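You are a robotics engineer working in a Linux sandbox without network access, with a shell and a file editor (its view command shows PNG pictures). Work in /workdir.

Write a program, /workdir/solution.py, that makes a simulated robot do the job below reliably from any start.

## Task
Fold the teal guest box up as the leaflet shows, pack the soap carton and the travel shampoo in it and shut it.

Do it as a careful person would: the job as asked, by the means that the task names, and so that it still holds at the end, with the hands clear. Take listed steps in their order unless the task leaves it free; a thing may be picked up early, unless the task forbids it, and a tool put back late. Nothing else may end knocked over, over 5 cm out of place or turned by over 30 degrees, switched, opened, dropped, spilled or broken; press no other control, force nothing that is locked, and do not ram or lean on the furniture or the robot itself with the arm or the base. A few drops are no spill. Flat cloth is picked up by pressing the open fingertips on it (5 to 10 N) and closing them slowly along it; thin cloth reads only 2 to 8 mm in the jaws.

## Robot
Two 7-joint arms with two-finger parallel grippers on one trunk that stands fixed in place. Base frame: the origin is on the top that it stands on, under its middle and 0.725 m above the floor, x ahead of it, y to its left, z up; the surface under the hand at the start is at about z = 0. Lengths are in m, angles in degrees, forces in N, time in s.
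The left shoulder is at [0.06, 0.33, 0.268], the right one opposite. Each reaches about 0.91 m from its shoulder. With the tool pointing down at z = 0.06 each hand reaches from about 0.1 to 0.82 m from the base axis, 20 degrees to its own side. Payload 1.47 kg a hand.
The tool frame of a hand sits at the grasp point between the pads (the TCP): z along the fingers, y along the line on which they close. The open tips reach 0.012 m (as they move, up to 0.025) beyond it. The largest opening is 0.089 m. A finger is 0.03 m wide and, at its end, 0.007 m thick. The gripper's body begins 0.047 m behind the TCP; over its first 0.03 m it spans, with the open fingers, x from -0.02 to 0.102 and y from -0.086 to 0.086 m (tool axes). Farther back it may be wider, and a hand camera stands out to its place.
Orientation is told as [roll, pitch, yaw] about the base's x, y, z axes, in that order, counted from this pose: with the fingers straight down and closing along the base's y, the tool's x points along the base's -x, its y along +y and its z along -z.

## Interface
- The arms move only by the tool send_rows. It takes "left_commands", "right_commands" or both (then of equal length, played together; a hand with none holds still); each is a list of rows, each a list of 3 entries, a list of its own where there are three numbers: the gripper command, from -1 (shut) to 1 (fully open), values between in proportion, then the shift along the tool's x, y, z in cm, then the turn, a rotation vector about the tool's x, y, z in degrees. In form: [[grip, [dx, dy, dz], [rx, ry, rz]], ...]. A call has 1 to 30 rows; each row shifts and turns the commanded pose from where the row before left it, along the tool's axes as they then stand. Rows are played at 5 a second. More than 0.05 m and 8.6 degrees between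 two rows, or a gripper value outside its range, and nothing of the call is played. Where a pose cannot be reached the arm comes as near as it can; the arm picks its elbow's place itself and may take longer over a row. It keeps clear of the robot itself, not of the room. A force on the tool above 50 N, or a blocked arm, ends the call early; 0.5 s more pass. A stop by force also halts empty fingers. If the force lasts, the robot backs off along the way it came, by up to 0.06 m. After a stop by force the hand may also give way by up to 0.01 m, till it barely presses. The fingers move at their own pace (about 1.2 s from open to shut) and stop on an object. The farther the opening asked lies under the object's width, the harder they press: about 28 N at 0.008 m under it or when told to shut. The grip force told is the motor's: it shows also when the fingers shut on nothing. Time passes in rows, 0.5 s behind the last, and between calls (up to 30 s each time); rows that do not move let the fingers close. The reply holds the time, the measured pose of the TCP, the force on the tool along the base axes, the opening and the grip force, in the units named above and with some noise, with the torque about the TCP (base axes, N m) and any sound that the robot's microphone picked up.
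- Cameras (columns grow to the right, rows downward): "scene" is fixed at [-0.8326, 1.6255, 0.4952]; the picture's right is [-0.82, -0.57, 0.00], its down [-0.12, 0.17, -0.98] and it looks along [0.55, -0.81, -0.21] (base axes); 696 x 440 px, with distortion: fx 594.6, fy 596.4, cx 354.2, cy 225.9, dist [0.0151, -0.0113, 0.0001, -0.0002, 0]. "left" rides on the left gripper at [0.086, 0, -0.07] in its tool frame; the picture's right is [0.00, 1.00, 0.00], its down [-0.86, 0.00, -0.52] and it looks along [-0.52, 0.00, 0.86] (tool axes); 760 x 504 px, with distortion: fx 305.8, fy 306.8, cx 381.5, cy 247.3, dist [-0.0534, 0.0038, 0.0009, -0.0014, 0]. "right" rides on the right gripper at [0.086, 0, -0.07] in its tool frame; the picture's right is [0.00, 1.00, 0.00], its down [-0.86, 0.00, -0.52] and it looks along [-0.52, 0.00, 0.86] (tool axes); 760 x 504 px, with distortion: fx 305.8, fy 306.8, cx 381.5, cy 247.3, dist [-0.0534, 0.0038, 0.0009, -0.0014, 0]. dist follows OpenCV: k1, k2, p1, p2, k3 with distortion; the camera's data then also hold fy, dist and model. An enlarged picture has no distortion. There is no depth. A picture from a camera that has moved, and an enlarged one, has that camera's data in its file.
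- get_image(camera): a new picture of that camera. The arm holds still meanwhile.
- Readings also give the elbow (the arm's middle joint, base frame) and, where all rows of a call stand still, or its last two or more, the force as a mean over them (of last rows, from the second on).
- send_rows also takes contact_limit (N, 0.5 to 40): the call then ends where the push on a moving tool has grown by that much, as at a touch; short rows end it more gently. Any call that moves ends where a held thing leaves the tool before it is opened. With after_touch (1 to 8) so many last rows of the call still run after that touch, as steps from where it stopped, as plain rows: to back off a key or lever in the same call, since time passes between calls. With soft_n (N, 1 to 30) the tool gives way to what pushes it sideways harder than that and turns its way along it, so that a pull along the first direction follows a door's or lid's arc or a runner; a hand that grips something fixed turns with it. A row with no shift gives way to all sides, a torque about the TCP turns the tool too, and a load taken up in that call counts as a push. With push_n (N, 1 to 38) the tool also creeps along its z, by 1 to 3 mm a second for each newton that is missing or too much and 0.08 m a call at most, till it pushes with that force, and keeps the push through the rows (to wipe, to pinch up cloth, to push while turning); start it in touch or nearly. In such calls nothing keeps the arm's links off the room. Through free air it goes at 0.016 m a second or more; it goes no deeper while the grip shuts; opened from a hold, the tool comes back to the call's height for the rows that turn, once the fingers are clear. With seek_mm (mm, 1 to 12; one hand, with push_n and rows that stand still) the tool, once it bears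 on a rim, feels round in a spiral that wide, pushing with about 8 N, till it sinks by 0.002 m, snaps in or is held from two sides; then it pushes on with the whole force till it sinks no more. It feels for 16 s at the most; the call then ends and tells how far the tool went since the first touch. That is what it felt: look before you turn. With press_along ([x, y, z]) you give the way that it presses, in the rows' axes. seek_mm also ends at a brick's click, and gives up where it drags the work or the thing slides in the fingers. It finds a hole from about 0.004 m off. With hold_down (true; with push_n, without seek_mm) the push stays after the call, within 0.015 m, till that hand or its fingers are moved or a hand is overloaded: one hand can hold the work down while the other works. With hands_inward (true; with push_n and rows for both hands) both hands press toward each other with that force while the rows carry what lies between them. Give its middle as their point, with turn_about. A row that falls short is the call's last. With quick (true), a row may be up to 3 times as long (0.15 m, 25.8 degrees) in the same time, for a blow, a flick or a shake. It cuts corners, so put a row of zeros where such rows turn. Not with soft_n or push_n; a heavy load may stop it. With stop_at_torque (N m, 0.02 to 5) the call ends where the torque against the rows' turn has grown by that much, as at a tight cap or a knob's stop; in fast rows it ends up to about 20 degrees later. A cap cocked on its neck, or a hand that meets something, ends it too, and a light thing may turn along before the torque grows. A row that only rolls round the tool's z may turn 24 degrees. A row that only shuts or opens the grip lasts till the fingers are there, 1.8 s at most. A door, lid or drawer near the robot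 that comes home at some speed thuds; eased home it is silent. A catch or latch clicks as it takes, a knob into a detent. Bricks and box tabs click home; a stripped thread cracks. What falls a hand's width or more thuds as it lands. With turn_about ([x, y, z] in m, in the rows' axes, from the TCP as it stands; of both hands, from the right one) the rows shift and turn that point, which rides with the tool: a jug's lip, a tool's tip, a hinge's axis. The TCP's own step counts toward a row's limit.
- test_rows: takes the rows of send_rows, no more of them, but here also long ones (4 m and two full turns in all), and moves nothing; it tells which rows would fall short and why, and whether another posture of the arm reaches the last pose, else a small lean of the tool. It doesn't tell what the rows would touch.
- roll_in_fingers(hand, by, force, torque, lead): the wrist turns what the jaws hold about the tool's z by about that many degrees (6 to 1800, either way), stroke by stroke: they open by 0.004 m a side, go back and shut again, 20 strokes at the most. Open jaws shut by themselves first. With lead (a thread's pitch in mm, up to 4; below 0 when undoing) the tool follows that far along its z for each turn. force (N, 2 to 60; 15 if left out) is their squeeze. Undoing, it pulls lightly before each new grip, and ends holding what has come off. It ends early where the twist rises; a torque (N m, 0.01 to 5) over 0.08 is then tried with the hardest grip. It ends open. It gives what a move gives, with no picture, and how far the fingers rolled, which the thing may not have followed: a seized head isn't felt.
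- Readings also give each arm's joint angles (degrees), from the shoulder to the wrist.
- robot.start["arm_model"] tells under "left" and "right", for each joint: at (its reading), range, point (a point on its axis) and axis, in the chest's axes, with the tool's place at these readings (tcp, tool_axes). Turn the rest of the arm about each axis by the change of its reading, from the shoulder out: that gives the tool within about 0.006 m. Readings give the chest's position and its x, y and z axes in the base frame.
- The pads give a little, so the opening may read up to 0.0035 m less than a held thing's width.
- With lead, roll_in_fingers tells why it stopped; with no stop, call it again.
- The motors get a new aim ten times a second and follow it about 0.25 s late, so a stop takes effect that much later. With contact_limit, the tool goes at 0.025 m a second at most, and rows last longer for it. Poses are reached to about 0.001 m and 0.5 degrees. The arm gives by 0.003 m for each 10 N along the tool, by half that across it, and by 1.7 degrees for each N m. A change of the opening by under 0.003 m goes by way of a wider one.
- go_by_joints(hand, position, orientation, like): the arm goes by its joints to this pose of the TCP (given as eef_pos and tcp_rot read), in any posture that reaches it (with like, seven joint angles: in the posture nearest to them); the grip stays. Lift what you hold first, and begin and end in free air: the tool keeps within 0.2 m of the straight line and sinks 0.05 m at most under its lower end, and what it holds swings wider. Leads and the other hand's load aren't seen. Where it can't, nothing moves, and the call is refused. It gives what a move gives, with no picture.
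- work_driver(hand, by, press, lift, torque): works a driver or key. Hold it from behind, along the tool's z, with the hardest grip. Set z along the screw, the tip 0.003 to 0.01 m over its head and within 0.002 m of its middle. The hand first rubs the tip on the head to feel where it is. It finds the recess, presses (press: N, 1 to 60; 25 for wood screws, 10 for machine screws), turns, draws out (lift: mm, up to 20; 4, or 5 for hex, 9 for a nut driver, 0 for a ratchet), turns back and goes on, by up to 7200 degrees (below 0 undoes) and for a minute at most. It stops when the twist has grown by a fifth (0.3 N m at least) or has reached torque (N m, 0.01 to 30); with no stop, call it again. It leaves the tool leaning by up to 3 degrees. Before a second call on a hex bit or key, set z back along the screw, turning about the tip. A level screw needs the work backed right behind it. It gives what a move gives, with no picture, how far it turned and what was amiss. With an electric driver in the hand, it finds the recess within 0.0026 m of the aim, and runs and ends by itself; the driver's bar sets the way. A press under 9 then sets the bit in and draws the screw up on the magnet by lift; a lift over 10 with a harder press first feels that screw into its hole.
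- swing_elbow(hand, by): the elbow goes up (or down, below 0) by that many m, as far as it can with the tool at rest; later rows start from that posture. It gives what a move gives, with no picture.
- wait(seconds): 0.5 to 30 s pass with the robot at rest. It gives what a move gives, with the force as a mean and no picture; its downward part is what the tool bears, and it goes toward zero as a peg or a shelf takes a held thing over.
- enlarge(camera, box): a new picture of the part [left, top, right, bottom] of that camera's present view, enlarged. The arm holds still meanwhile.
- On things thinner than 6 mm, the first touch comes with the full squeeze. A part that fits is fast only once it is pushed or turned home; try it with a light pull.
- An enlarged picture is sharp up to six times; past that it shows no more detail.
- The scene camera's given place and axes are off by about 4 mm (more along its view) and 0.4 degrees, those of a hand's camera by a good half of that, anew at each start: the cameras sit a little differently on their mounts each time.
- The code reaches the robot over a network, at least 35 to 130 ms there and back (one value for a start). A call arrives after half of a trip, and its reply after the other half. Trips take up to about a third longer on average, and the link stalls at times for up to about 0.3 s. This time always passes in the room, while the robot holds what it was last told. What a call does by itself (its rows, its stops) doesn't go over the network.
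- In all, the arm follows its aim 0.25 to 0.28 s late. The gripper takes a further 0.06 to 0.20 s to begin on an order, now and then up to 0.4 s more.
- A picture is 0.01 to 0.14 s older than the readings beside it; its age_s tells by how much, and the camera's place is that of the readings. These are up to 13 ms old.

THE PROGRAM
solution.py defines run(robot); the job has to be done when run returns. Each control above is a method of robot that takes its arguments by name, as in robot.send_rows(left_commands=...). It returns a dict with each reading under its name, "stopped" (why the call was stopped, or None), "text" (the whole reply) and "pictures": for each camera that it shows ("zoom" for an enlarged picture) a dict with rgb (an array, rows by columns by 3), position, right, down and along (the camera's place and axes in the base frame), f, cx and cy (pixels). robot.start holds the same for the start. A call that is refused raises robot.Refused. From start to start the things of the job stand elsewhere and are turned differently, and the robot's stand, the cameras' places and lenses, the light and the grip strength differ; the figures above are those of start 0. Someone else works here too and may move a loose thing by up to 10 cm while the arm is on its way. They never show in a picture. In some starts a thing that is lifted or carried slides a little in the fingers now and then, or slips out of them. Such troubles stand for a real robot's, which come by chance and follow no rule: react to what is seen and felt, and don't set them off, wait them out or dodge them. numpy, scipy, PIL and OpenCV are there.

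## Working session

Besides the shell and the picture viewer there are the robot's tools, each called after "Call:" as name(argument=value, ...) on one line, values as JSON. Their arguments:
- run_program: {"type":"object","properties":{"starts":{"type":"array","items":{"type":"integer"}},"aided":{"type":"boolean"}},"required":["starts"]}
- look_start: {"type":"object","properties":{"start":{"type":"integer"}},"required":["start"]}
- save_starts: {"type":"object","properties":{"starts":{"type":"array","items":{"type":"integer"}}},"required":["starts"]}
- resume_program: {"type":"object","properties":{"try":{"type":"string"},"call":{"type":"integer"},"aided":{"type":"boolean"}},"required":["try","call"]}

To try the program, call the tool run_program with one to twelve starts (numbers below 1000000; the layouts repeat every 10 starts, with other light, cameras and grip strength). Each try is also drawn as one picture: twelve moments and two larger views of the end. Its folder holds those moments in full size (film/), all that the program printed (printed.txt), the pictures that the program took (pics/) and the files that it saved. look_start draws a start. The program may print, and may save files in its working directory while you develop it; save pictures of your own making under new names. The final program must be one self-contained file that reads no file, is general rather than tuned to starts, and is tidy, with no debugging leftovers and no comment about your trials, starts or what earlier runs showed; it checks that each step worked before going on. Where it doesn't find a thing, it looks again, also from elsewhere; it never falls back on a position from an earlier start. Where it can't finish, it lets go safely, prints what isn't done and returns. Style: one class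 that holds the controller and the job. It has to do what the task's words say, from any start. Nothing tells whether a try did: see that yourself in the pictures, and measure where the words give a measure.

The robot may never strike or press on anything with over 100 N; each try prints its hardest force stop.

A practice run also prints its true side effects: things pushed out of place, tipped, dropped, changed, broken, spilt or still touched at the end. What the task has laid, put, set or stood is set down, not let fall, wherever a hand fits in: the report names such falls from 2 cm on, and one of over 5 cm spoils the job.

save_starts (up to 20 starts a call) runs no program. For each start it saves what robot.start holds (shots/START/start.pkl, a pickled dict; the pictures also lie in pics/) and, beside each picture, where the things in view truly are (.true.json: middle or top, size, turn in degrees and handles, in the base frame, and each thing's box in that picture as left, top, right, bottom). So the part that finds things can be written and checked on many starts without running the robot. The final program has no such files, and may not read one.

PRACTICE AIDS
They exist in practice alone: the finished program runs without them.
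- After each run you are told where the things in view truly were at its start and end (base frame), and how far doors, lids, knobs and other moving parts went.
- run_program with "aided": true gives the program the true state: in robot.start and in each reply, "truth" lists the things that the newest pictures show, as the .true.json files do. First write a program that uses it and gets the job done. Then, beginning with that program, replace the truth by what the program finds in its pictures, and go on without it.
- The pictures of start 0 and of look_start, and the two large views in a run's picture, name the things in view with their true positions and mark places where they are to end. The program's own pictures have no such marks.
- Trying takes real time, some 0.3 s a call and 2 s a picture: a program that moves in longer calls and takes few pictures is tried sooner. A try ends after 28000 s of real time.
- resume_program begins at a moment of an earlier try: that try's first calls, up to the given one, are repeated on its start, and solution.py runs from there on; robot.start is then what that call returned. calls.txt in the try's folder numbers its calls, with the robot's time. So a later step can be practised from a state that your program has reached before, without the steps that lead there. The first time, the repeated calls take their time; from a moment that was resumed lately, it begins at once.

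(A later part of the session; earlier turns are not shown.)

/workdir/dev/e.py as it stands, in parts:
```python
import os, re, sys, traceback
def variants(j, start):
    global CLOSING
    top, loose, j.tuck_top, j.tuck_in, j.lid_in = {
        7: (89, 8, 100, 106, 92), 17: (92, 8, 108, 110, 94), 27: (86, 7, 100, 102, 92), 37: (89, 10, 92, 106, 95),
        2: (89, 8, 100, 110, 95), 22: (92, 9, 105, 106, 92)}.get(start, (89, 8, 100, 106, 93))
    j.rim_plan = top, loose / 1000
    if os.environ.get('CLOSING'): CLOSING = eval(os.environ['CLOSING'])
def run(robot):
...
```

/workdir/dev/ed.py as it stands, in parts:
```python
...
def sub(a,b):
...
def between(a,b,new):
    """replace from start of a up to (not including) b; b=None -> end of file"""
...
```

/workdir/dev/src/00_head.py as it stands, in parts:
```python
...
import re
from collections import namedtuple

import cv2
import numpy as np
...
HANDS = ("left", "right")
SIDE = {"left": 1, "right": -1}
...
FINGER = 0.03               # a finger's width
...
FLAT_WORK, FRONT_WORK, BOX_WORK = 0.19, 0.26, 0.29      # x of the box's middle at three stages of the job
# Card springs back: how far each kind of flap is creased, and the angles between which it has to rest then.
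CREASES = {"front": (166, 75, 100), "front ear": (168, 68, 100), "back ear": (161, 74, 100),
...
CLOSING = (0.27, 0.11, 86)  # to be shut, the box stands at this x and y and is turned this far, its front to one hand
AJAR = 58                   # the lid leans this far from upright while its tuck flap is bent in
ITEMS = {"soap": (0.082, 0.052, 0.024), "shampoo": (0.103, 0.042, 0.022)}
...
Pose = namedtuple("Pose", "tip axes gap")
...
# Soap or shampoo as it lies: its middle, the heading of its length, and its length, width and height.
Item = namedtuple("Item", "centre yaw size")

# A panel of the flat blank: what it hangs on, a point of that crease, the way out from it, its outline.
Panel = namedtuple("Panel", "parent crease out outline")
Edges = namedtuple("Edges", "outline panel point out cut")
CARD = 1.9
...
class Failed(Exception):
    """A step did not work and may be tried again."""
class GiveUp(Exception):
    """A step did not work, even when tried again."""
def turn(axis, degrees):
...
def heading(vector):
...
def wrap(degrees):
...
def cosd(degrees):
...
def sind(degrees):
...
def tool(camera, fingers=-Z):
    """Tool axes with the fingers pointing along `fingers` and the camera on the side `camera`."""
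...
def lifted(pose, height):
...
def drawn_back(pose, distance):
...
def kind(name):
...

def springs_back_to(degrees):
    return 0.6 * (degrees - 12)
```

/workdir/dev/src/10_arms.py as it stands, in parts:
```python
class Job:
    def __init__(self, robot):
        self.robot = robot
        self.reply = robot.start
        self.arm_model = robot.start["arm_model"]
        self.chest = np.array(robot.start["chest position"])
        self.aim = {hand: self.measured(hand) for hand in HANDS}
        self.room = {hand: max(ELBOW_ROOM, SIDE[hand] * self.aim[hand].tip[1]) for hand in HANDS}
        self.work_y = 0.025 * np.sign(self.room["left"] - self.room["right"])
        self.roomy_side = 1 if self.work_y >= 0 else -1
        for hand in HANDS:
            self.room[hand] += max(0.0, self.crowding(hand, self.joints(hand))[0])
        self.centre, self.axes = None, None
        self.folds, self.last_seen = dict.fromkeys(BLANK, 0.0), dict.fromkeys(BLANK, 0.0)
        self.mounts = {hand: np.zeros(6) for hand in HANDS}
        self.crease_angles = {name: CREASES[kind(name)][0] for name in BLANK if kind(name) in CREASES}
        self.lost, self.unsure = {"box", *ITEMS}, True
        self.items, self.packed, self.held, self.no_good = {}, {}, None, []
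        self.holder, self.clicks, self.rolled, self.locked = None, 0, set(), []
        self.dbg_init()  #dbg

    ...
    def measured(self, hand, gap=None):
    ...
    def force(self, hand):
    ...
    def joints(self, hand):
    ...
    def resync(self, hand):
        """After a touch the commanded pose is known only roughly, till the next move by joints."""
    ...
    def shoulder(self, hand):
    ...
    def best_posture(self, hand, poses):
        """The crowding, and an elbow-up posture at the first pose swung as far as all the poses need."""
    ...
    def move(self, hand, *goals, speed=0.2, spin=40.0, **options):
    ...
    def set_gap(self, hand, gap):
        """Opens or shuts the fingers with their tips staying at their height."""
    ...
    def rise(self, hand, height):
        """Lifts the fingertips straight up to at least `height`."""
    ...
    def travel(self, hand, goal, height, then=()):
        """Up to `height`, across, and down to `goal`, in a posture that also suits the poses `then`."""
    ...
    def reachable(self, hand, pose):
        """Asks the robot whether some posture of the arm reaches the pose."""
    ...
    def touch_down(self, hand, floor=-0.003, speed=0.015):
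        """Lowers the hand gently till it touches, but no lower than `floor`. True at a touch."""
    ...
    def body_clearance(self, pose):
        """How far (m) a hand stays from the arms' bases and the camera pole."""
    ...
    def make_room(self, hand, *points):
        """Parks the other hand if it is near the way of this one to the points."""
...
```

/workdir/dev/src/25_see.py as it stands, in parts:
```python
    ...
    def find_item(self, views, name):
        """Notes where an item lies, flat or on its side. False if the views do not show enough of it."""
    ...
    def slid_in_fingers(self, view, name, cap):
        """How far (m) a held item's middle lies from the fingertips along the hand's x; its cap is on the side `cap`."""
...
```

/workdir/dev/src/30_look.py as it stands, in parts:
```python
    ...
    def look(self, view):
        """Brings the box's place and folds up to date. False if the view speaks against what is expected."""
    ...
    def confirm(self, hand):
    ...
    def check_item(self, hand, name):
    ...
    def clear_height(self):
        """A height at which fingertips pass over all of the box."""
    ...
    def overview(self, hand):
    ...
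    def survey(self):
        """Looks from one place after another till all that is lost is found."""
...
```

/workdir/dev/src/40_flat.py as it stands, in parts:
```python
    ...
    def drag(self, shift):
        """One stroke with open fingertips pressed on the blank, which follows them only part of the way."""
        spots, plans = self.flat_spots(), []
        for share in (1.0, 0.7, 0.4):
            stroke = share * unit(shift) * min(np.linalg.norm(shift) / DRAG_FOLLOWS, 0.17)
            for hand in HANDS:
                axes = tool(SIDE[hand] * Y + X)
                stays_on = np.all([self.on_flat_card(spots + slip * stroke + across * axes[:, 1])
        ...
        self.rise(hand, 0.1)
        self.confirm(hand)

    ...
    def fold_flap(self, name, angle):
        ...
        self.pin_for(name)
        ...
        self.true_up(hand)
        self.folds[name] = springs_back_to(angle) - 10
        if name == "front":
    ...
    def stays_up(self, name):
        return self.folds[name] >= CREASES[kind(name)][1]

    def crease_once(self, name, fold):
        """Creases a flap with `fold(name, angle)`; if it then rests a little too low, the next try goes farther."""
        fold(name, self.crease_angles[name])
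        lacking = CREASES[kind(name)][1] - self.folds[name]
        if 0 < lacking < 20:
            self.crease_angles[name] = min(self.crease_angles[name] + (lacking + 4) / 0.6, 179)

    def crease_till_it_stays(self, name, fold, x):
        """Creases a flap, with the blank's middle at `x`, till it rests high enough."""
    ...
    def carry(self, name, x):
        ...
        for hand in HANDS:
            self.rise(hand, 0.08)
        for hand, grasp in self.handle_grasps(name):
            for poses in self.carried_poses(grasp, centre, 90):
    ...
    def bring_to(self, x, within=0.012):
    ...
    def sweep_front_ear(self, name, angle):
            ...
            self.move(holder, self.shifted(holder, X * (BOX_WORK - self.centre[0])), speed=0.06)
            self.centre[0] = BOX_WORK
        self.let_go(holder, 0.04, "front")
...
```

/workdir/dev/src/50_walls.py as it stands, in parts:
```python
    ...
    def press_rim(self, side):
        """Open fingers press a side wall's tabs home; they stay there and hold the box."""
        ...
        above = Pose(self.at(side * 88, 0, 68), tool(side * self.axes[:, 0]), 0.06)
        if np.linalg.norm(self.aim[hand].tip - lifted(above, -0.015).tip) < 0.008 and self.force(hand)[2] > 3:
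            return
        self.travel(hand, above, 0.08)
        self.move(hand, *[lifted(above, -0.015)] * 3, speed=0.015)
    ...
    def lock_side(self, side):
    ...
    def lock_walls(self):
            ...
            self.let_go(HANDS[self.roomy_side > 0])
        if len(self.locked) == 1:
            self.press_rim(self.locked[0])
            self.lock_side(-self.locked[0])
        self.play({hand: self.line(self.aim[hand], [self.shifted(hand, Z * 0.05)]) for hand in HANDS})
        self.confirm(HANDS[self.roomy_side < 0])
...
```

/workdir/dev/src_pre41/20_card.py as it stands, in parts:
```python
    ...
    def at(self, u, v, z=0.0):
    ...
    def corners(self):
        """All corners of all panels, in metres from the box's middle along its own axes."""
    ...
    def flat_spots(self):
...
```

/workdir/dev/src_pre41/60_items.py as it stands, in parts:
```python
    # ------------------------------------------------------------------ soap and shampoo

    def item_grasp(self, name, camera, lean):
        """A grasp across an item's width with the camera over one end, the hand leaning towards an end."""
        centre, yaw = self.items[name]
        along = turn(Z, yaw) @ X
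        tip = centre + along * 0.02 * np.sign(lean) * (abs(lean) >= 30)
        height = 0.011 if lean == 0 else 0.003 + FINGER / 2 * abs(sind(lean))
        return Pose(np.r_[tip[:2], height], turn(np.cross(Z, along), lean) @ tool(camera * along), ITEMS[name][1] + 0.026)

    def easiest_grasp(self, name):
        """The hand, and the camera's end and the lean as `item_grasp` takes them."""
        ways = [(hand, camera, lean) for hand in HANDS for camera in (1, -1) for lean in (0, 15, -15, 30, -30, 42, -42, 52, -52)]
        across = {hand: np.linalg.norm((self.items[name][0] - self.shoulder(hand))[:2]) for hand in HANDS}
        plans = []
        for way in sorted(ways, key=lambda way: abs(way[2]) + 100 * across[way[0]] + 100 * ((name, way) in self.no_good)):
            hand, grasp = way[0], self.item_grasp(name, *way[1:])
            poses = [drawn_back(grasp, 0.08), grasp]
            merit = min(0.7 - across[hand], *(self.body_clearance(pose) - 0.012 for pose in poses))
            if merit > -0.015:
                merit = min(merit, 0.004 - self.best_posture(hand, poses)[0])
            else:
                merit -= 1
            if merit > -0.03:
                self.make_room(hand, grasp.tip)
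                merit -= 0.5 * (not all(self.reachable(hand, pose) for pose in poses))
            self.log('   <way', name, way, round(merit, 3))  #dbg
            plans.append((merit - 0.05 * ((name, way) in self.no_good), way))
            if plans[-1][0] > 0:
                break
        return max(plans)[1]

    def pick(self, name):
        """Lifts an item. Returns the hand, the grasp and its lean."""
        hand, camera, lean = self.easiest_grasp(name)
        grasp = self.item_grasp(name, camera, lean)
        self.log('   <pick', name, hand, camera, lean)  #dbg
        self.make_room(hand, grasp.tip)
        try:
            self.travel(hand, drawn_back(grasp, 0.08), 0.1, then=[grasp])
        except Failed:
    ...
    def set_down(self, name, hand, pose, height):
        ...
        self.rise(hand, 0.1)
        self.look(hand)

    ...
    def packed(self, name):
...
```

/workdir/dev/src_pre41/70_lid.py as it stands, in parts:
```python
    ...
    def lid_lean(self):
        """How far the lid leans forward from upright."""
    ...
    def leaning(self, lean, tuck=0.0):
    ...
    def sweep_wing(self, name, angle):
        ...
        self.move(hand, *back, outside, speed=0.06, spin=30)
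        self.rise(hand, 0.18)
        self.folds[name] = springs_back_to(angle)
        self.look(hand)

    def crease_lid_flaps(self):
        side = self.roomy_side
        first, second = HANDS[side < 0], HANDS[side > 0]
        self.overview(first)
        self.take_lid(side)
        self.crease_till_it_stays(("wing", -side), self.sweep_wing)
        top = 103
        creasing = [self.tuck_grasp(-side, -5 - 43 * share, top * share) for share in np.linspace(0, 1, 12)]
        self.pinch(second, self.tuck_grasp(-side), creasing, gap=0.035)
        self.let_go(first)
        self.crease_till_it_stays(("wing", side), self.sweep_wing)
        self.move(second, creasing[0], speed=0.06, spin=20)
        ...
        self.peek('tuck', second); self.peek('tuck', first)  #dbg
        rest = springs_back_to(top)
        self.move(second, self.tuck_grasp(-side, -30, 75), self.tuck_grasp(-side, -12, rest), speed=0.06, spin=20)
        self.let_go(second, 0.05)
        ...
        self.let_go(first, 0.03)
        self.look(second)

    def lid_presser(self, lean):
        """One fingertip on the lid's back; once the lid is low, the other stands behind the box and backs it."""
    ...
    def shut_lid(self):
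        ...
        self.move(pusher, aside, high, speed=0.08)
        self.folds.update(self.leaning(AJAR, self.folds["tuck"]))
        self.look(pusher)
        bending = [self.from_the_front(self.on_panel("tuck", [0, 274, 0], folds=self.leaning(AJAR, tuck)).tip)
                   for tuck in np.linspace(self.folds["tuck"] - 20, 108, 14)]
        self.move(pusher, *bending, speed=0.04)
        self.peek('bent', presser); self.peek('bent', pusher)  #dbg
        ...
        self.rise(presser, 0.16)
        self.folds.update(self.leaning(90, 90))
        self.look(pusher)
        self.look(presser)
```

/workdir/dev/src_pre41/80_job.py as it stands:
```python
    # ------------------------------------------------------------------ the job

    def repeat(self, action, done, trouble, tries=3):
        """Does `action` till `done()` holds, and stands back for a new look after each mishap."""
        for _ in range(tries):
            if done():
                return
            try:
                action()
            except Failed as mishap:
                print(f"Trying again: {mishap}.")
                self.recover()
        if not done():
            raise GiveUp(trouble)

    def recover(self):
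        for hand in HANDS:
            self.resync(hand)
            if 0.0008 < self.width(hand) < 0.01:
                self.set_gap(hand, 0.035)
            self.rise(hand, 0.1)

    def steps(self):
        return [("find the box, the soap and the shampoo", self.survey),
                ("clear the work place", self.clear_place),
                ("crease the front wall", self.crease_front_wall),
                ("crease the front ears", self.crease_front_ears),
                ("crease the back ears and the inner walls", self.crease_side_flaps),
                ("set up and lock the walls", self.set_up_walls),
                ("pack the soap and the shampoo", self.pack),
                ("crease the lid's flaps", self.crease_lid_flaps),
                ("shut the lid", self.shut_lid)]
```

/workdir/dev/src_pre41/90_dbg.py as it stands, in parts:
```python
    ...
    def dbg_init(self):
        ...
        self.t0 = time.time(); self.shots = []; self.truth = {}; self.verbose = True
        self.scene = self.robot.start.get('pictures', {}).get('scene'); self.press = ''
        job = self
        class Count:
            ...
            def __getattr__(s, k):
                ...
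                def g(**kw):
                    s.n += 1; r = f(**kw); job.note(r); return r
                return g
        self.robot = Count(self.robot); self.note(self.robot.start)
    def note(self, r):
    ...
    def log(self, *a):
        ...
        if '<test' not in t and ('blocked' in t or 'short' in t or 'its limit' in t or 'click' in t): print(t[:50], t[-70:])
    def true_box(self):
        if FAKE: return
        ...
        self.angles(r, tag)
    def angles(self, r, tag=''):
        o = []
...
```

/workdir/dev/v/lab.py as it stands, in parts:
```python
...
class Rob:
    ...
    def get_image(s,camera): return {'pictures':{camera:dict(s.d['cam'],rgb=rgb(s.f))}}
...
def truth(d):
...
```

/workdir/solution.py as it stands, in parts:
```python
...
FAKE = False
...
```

```bash
cd /workdir/dev; python3 - <<'EOF'
from ed import *
sub('''        if np.linalg.norm(self.aim[hand].tip - lifted(above, -0.015).tip) < 0.008 and self.force(hand)[2] > 3:
            return
''','')
sub('''        if len(self.locked) == 1:
            self.press_rim(self.locked[0])
            self.lock_side(-self.locked[0])
''','''        elif len(self.locked) == 1:
            self.press_rim(self.locked[0])
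        if len(self.locked) == 1:
            self.lock_side(-self.locked[0])
''')
between('# Card springs back','HELD = ','''# Card springs back: how far each kind of flap is creased, where it should rest then, and the least that will do.
Crease = namedtuple("Crease", "angle rest least")
CREASES = {"front": Crease(166, 81, 74), "front ear": Crease(168, 88, 68), "back ear": Crease(161, 85, 72),
           "inner": Crease(97, 39, 28), "wing": Crease(179, 94, 84), "tuck": Crease(103, 54, 40)}
SPRING = 0.6                # the share of any further creasing that stays
''')
between('def springs_back_to(degrees):',None,'''def springs_back_to(name, degrees):
    return CREASES[kind(name)].rest + SPRING * (degrees - CREASES[kind(name)].angle)


''')
sub('CREASES[kind(name)][0] for','CREASES[kind(name)].angle for')
sub('self.folds[name] >= CREASES[kind(name)][1]','self.folds[name] >= CREASES[kind(name)].least')
sub('lacking = CREASES[kind(name)][1] -','lacking = CREASES[kind(name)].least -')
sub('(lacking + 4) / 0.6, 179)','(lacking + 4) / SPRING, 179)')
sub('self.folds[name] = springs_back_to(angle) - 10','self.folds[name] = springs_back_to(name, angle)')
sub('''        self.rise(hand, 0.08)
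        self.folds[name] = springs_back_to(angle)''','''        self.rise(hand, 0.08)
        self.folds[name] = springs_back_to(name, angle)''')
sub('self.centre[0] = BOX_WORK','self.centre = np.r_[BOX_WORK, self.centre[1:]]')

open('src/60_items.py','w').write('''    # ------------------------------------------------------------------ soap and shampoo

    def item_grasp(self, name, camera, lean):
        """A grasp across an item's width with the camera over one end, the hand leaning towards an end."""
        centre, yaw, (_, width, height) = self.items[name]
        along = turn(Z, yaw) @ X
        tip = centre + along * 0.02 * np.sign(lean) * (abs(lean) >= 30)
        tip[2] = (0.011 if lean == 0 else 0.003 + FINGER / 2 * abs(sind(lean))) + max(height - 0.024, 0.0) / 2
        return Pose(tip, turn(np.cross(Z, along), lean) @ tool(camera * along), width + 0.026)

    def easiest_grasp(self, name):
        """The hand, and the camera's end and the lean as `item_grasp` takes them."""
        ways = [(hand, camera, lean) for hand in HANDS for camera in (1, -1) for lean in (0, 15, -15, 30, -30, 42, -42, 52, -52)]
        across = {hand: np.linalg.norm((self.items[name].centre - self.shoulder(hand))[:2]) for hand in HANDS}
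        plans = []
        for way in sorted(ways, key=lambda way: abs(way[2]) + 100 * across[way[0]] + 100 * ((name, way) in self.no_good)):
            hand, grasp = way[0], self.item_grasp(name, *way[1:])
            poses = [drawn_back(grasp, 0.08), grasp]
            merit = min(0.7 - across[hand], *(self.body_clearance(pose) - 0.012 for pose in poses))
            if merit > -0.015:
                merit = min(merit, 0.004 - self.best_posture(hand, poses)[0])
            else:
                merit -= 1
            if merit > -0.03:
                self.make_room(hand, grasp.tip)
                merit -= 0.5 * (not all(self.reachable(hand, pose) for pose in poses))
            self.log('   <way', name, way, round(merit, 3))  #dbg
            plans.append((merit - 0.05 * ((name, way) in self.no_good), way))
            if plans[-1][0] > 0:
                break
        return max(plans)[1]

    def pick(self, name):
        """Lifts an item. Returns the grip on it."""
        self.lost.add(name)
        hand, camera, lean = self.easiest_grasp(name)
        grasp, width = self.item_grasp(name, camera, lean), self.items[name].size[1]
        self.log('   <pick', name, hand, camera, lean)  #dbg
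        self.make_room(hand, grasp.tip)
        try:
            self.travel(hand, drawn_back(grasp, 0.08), 0.1, then=[grasp])
        except Failed:
            self.no_good.append((name, (hand, camera, lean)))
            raise
        self.check_item(hand, name)
        grasp = self.item_grasp(name, camera, lean)
        self.move(hand, drawn_back(grasp, 0.045), speed=0.08)
        if self.move(hand, grasp, speed=0.025, contact_limit=10) and self.aim[hand].tip[2] > grasp.tip[2] + 0.005:
            raise Failed(f"a finger came down on the {name}")
        self.set_gap(hand, width - 0.01)
        if not width - 0.005 < self.width(hand) < width + 0.005:
            self.set_gap(hand, grasp.gap)
            raise Failed(f"the fingers did not take the {name} squarely")
        self.held = Grip(name, hand, grasp, camera, lean)
        self.move(hand, lifted(drawn_back(self.aim[hand], 0.04), 0.01), speed=0.1)
        self.check_held()
        return self.held

    def check_held(self):
        name = self.held.name
        if self.width(self.held.hand) < self.items[name].size[1] - 0.007:
            self.held = None
            raise Failed(f"the {name} has slipped from the fingers")

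    def bring_over(self, pose, height):
        """Carries the held item at `height` to above where the hand's pose is `pose`."""
        hand = self.held.hand
        pose = pose._replace(gap=self.aim[hand].gap)
        self.make_room(hand, pose.tip)
        self.travel(hand, lifted(pose, height - pose.tip[2]), height, then=[pose])
        self.check_held()

    def release(self):
        """Opens the fingers, rises, and looks where the item has come to lie."""
        (name, hand, _, camera, _), self.held = self.held, None
        tip, axes, _ = self.aim[hand]
        self.items[name] = self.items[name]._replace(centre=tip, yaw=heading(camera * axes[:, 0]))
        self.set_gap(hand, self.items[name].size[1] + 0.006)
        self.rise(hand, 0.1)
        view = self.view(hand)
        self.look(view)
        if not self.find_item([view], name):
            raise Failed(f"the {name} is not to be seen where it was put")
        self.lost.discard(name)

    def put_aside(self):
        """Sets the held item down beside the work place, where nothing else lies."""
        name, hand, grasp = self.held[:3]
        taken = [(corner, 0.07) for corner in self.centre + self.corners() @ self.axes.T]
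        taken += [(spot, 0.09) for spot in self.flat_spots()]
        taken += [(self.items[other].centre, 0.14) for other in ITEMS if other != name]
        plans = []
        for y in np.arange(0.345, max(0.35, self.room[hand] - 0.1), 0.06):
            for bearing in (90, -90, 50, -50):
                x = 0.06 + np.sqrt(max(0.23 ** 2 - (y - 0.33) ** 2, 0.0)) - 0.015 * cosd(bearing)
                place = np.array([x, SIDE[hand] * y, grasp.tip[2]])
                pose = Pose(place, turn(Z, bearing - heading(grasp.axes[:, 0])) @ grasp.axes, grasp.gap)
                free = min(np.linalg.norm((place - spot)[:2]) - margin for spot, margin in taken)
                crowding = self.best_posture(hand, [lifted(pose, 0.05), pose, lifted(pose, 0.09)])[0]
                plans.append((min(free, 0.0) - max(crowding, 0.0) - 0.02 * y - 0.005 * cosd(bearing), pose))
        self.bring_over(max(plans, key=lambda plan: plan[0])[1], max(0.06, self.aim[hand].tip[2]))
        self.touch_down(hand, floor=grasp.tip[2] - 0.004, speed=0.025)
        self.release()

    def clear_place(self):
        def move_away(name):
            self.pick(name)
            self.put_aside()

        for name in ITEMS:
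            self.repeat(lambda: move_away(name), lambda: abs(self.items[name].centre[1]) > 0.325,
                        f"the {name} could not be put aside", tries=5)

    def place_in_box(self, name):
        """How far (mm) an item lies to the right of the box's middle, or None if it is not inside."""
        u, v, _ = 1000 * self.axes.T @ (self.items[name].centre - self.centre)
        return u if abs(u) < 70 and abs(v) < 40 else None

    def put_in_box(self):
        """Lowers the held item into the free half of the box, lengthwise between the front and the back wall."""
        name, hand, grasp, camera, _ = self.held
        side = -np.sign(sum(self.packed.values())) or SIDE[hand]

        def over(height, slid=0.0):
            place = self.at(side * (55 - 500 * self.items[name].size[1]), 1.5 + 1000 * slid, 1000 * height)
            return Pose(place, tool(-self.axes[:, 1]), self.aim[hand].gap)

        lowest = grasp.tip[2] + CARD / 1000
        self.bring_over(over(lowest), lowest + 0.077)
        view = self.view(hand)
        self.look(view)
        self.move(hand, over(lowest + 0.07, self.slid_in_fingers(view, name, camera)), speed=0.05)
        self.touch_down(hand, floor=lowest - 0.004, speed=0.025)
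        self.check_held()
        if self.measured(hand).tip[2] > lowest + 0.03:
            raise Failed(f"the {name} met the box's rim")
        self.release()

    def pack(self):
        def pack_one(name):
            if self.pick(name).lean:
                self.put_aside()
            else:
                self.put_in_box()

        for name in ITEMS:
            self.repeat(lambda: pack_one(name), lambda: self.place_in_box(name) is not None,
                        f"the {name} could not be packed", tries=7)
            self.packed[name] = self.place_in_box(name)

''')
sub('''Item = namedtuple("Item", "centre yaw size")
''','''Item = namedtuple("Item", "centre yaw size")
# A hold on an item: the hand's pose as it took it, over which end its camera is, and how far it leans.
Grip = namedtuple("Grip", "name hand grasp camera lean")
''')
# ---- lid
s=open('src/70_lid.py').read()
s=s.replace('self.look(hand)','self.confirm(hand)').replace('self.look(second)','self.confirm(second)')
open('src/70_lid.py','w').write(s)
sub('''        self.rise(hand, 0.18)
        self.folds[name] = springs_back_to(angle)
        self.confirm(hand)
''','''        self.rise(hand, 0.18)
        self.folds[name] = springs_back_to(name, angle)
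        self.confirm(hand)

    def crease_wing(self, side):
        for _ in range(2):
            if not self.stays_up(("wing", side)):
                self.crease_once(("wing", side), self.sweep_wing)
''')
sub('self.crease_till_it_stays(("wing", -side), self.sweep_wing)','self.crease_wing(-side)')
sub('self.crease_till_it_stays(("wing", side), self.sweep_wing)','self.crease_wing(side)')
sub('''        top = 103
        creasing''','''        top, rest, _ = CREASES["tuck"]
        creasing''')
sub('''        rest = springs_back_to(top)
''','')
sub('''        first, second = HANDS[side < 0], HANDS[side > 0]
        self.overview(first)''','''        first, second = HANDS[side < 0], HANDS[side > 0]
        self.bring_to(BOX_WORK, 0.02)
        self.overview(first)''')
sub('''    def lid_presser(self, lean):''','''    def ready_to_shut(self):
        off = wrap(heading(self.axes[:, 0]) - 90 - self.roomy_side * CLOSING[2])
        return abs(off) < 12 and np.linalg.norm(self.centre[:2] - [CLOSING[0], self.roomy_side * CLOSING[1]]) < 0.03

    def prepare_lid(self):
        self.repeat(self.crease_lid_flaps, self.ready_to_shut, "the lid's flaps could not be creased")

    def lid_presser(self, lean):''')
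sub('''        self.folds.update(self.leaning(AJAR, self.folds["tuck"]))
        self.look(pusher)
''','''        self.folds.update(self.leaning(AJAR, self.folds["tuck"]))
        if not self.look(self.view(pusher)) or self.lid_lean() < AJAR - 8:
            self.move(presser, *lowering[-2::-1], speed=0.06, spin=20)
            raise Failed("the lid's wings do not enter the box")
''')
between('''        self.folds.update(self.leaning(90, 90))
        self.look(pusher)''',None,'''        self.folds.update(self.leaning(92, 84))
        self.confirm(pusher)

    def close_box(self):
        self.repeat(self.shut_lid, lambda: self.lid_lean() > 82, "the lid does not stay shut", tries=2)

''')
open('src/80_job.py','w').write('''    # ------------------------------------------------------------------ the job

    def repeat(self, action, done, trouble, tries=3):
        """Does `action` till `done()` holds. After each mishap the hands let go and all is looked at anew."""
        for tries_left in range(tries, -1, -1):
            try:
                if self.unsure:
                    self.hands_off()
                    self.survey()
                    self.unsure = False
                if done():
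                    return
                if tries_left:
                    action()
            except (Failed, self.robot.Refused) as mishap:
                print(f"Looking again: {mishap}.")
                self.log('   <%d> MISHAP' % self.robot.n, mishap)  #dbg
                self.lost.add("box")
                self.unsure = True
        raise GiveUp(trouble)

    def hands_off(self):
        """Sets down or lets go of whatever the hands hold, and lifts them clear."""
        if self.held:
            with suppress(Failed):
                self.check_held()
                self.put_aside()
        if self.held:
            self.touch_down(self.held.hand, floor=0.004, speed=0.025)
            with suppress(Failed):
                self.release()
        for hand in HANDS:
            self.resync(hand)
            if 0.0008 < self.width(hand) < 0.01:
                self.set_gap(hand, 0.035)
        for hand in HANDS:
            self.rise(hand, self.clear_height())

    def find_things(self):
        self.repeat(self.survey, lambda: not self.lost, "the hands cannot look round")

    def do(self):
        steps = [("find the box, the soap and the shampoo", self.find_things),
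                 ("clear the work place", self.clear_place),
                 ("crease the front wall", self.crease_front_wall),
                 ("crease the front ears", self.crease_front_ears),
                 ("crease the back ears and the side walls", self.crease_side_flaps),
                 ("set up and lock the walls", self.set_up_walls),
                 ("pack the soap and the shampoo", self.pack),
                 ("crease the lid's flaps", self.prepare_lid),
                 ("shut the lid", self.close_box)]
        try:
            while steps:
                steps[0][1]()
                self.log('   <%d> DONE' % self.robot.n, steps[0][0])  #dbg
                steps.pop(0)
            print("The box is folded, packed and shut.")
        except GiveUp as trouble:
            print(f"Stopped: {trouble}. Not done: {'; '.join(what for what, _ in steps)}.")
        self.hands_off()
''')
sub('''from collections import namedtuple
''','''from collections import namedtuple
from contextlib import suppress
''')
# ---- dbg
between('    def true_box(self):','    def angles(self','''    def true_state(self):
        K = self.truth; t = K['teal guest box']
        names = {'front wall': 'front', 'back wall': 'back', 'lid': 'lid', 'tuck flap': 'tuck'}
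        for w, s in (('left', -1), ('right', 1)):
            for a, b in (('front ear',) * 2, ('back ear',) * 2, ('outer wall', 'outer'), ('wall top', 'rim'), ('inner wall', 'inner'), ('lid wing', 'wing')): names[w + ' ' + a] = (b, s)
        return t, {k: K[n]['now'] for n, k in names.items() if n in self.fresh}
    def dbg_state(self, tag):
        nm = lambda k: k[:2].upper() if isinstance(k, str) else ''.join(w[0] for w in k[0].split()) + '+-'[k[1] < 0]
        if self.centre is None: return self.log(f'   ({self.robot.n}) {tag} no box')
        if 'teal guest box' not in self.truth:
            return self.log(f'   ({self.robot.n}) {tag} at {self.place().round(3)}', ' '.join(f'{nm(k)}={v:.0f}' for k, v in self.folds.items() if abs(v) > 3), self.lost or '')
        t, F = self.true_state(); e = 1000 * self.axes.T @ (self.centre - t['centre'])
        its = [f"{k}:{(1000 * (v.centre - self.truth[n]['centre']))[:2].round().astype(int)}" for k, n in (('soap', 'soap carton'), ('shampoo', 'travel shampoo')) for v in [self.items.get(k)] if v and n in self.fresh and tag == 'survey']
        self.log(f"   ({self.robot.n}) {tag} err {e[0]:.1f} {e[1]:.1f} {wrap(self.place()[2] - t['yaw']):.1f}", ' '.join(f'{nm(k)}{self.folds[k] - v:+.0f}' for k, v in F.items() if abs(self.folds[k] - v) > 4.5), *its, self.lost or '')
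    def dbg_look(self, found, n, in_view):
        self.dbg_state(f"{'ok' if found >= max(20, .55 * n) else 'REJ'} {found}/{n}({in_view})")
    def peek(self, tag, cam):
        if PEEK and tag in PEEK: self.robot.get_image(camera=cam)
    def save_look(self, r, cam):
        import pickle, os, sys
        f = sys._getframe(2); tag = f.f_locals['tag'] if f.f_code.co_name == 'peek' else ''
        while not tag or tag.endswith('<'):
            f = f.f_back; n = f.f_code.co_name
            if n in ('confirm', '<listcomp>'): continue
            tag += n + '<' * (n in ('check_box', 'check_item', 'overview'))
        c = dict(r['pictures'][cam]); rgb = c.pop('rgb'); self.fresh = {t['name'].replace('teal guest box ', '') for t in r.get('truth', [])}
        os.makedirs('looks', exist_ok=True)
        cv2.imwrite(f'looks/{self.robot.n:03d}.png', rgb[..., ::-1], [cv2.IMWRITE_PNG_COMPRESSION, 1])
        pickle.dump(dict(tag=tag, hand=cam, cam=c, truth=r.get('truth'), known=dict(self.truth), centre=self.centre, axes=self.axes, folds=dict(self.folds), last_seen=dict(self.last_seen), mounts=dict(self.mounts),
                         locked=list(self.locked), items={k: tuple(v) for k, v in self.items.items()}, poses={h: tuple(self.measured(h)) for h in HANDS}, joints={h: self.joints(h) for h in HANDS}), open(f'looks/{self.robot.n:03d}.pkl', 'wb'))
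        self.angles(r, tag)
''')
sub('''                    s.n += 1; r = f(**kw); job.note(r); return r''','''                    s.n += 1; r = f(**kw); job.note(r)
                    if k == 'get_image' and not FAKE: job.save_look(r, kw['camera'])
                    return r''')
sub('''self.press = \'\'
''','''self.press = \'\'; self.fresh = set()
''')
open('e.py','w').write('''import os, re, sys, traceback
PEEK = {'clamped', 'bent', 'outer up', 'pulled', 'ajar', 'entered', 'pressed'}
def run(robot):
    j = Job(robot)
    try: j.do()
    except Exception as e:
        j.log(traceback.format_exc()); print('CRASH', j.robot.n, repr(e))
''')
EOF
python3 build.py dev/e.py
```

```text
1916 lines
```

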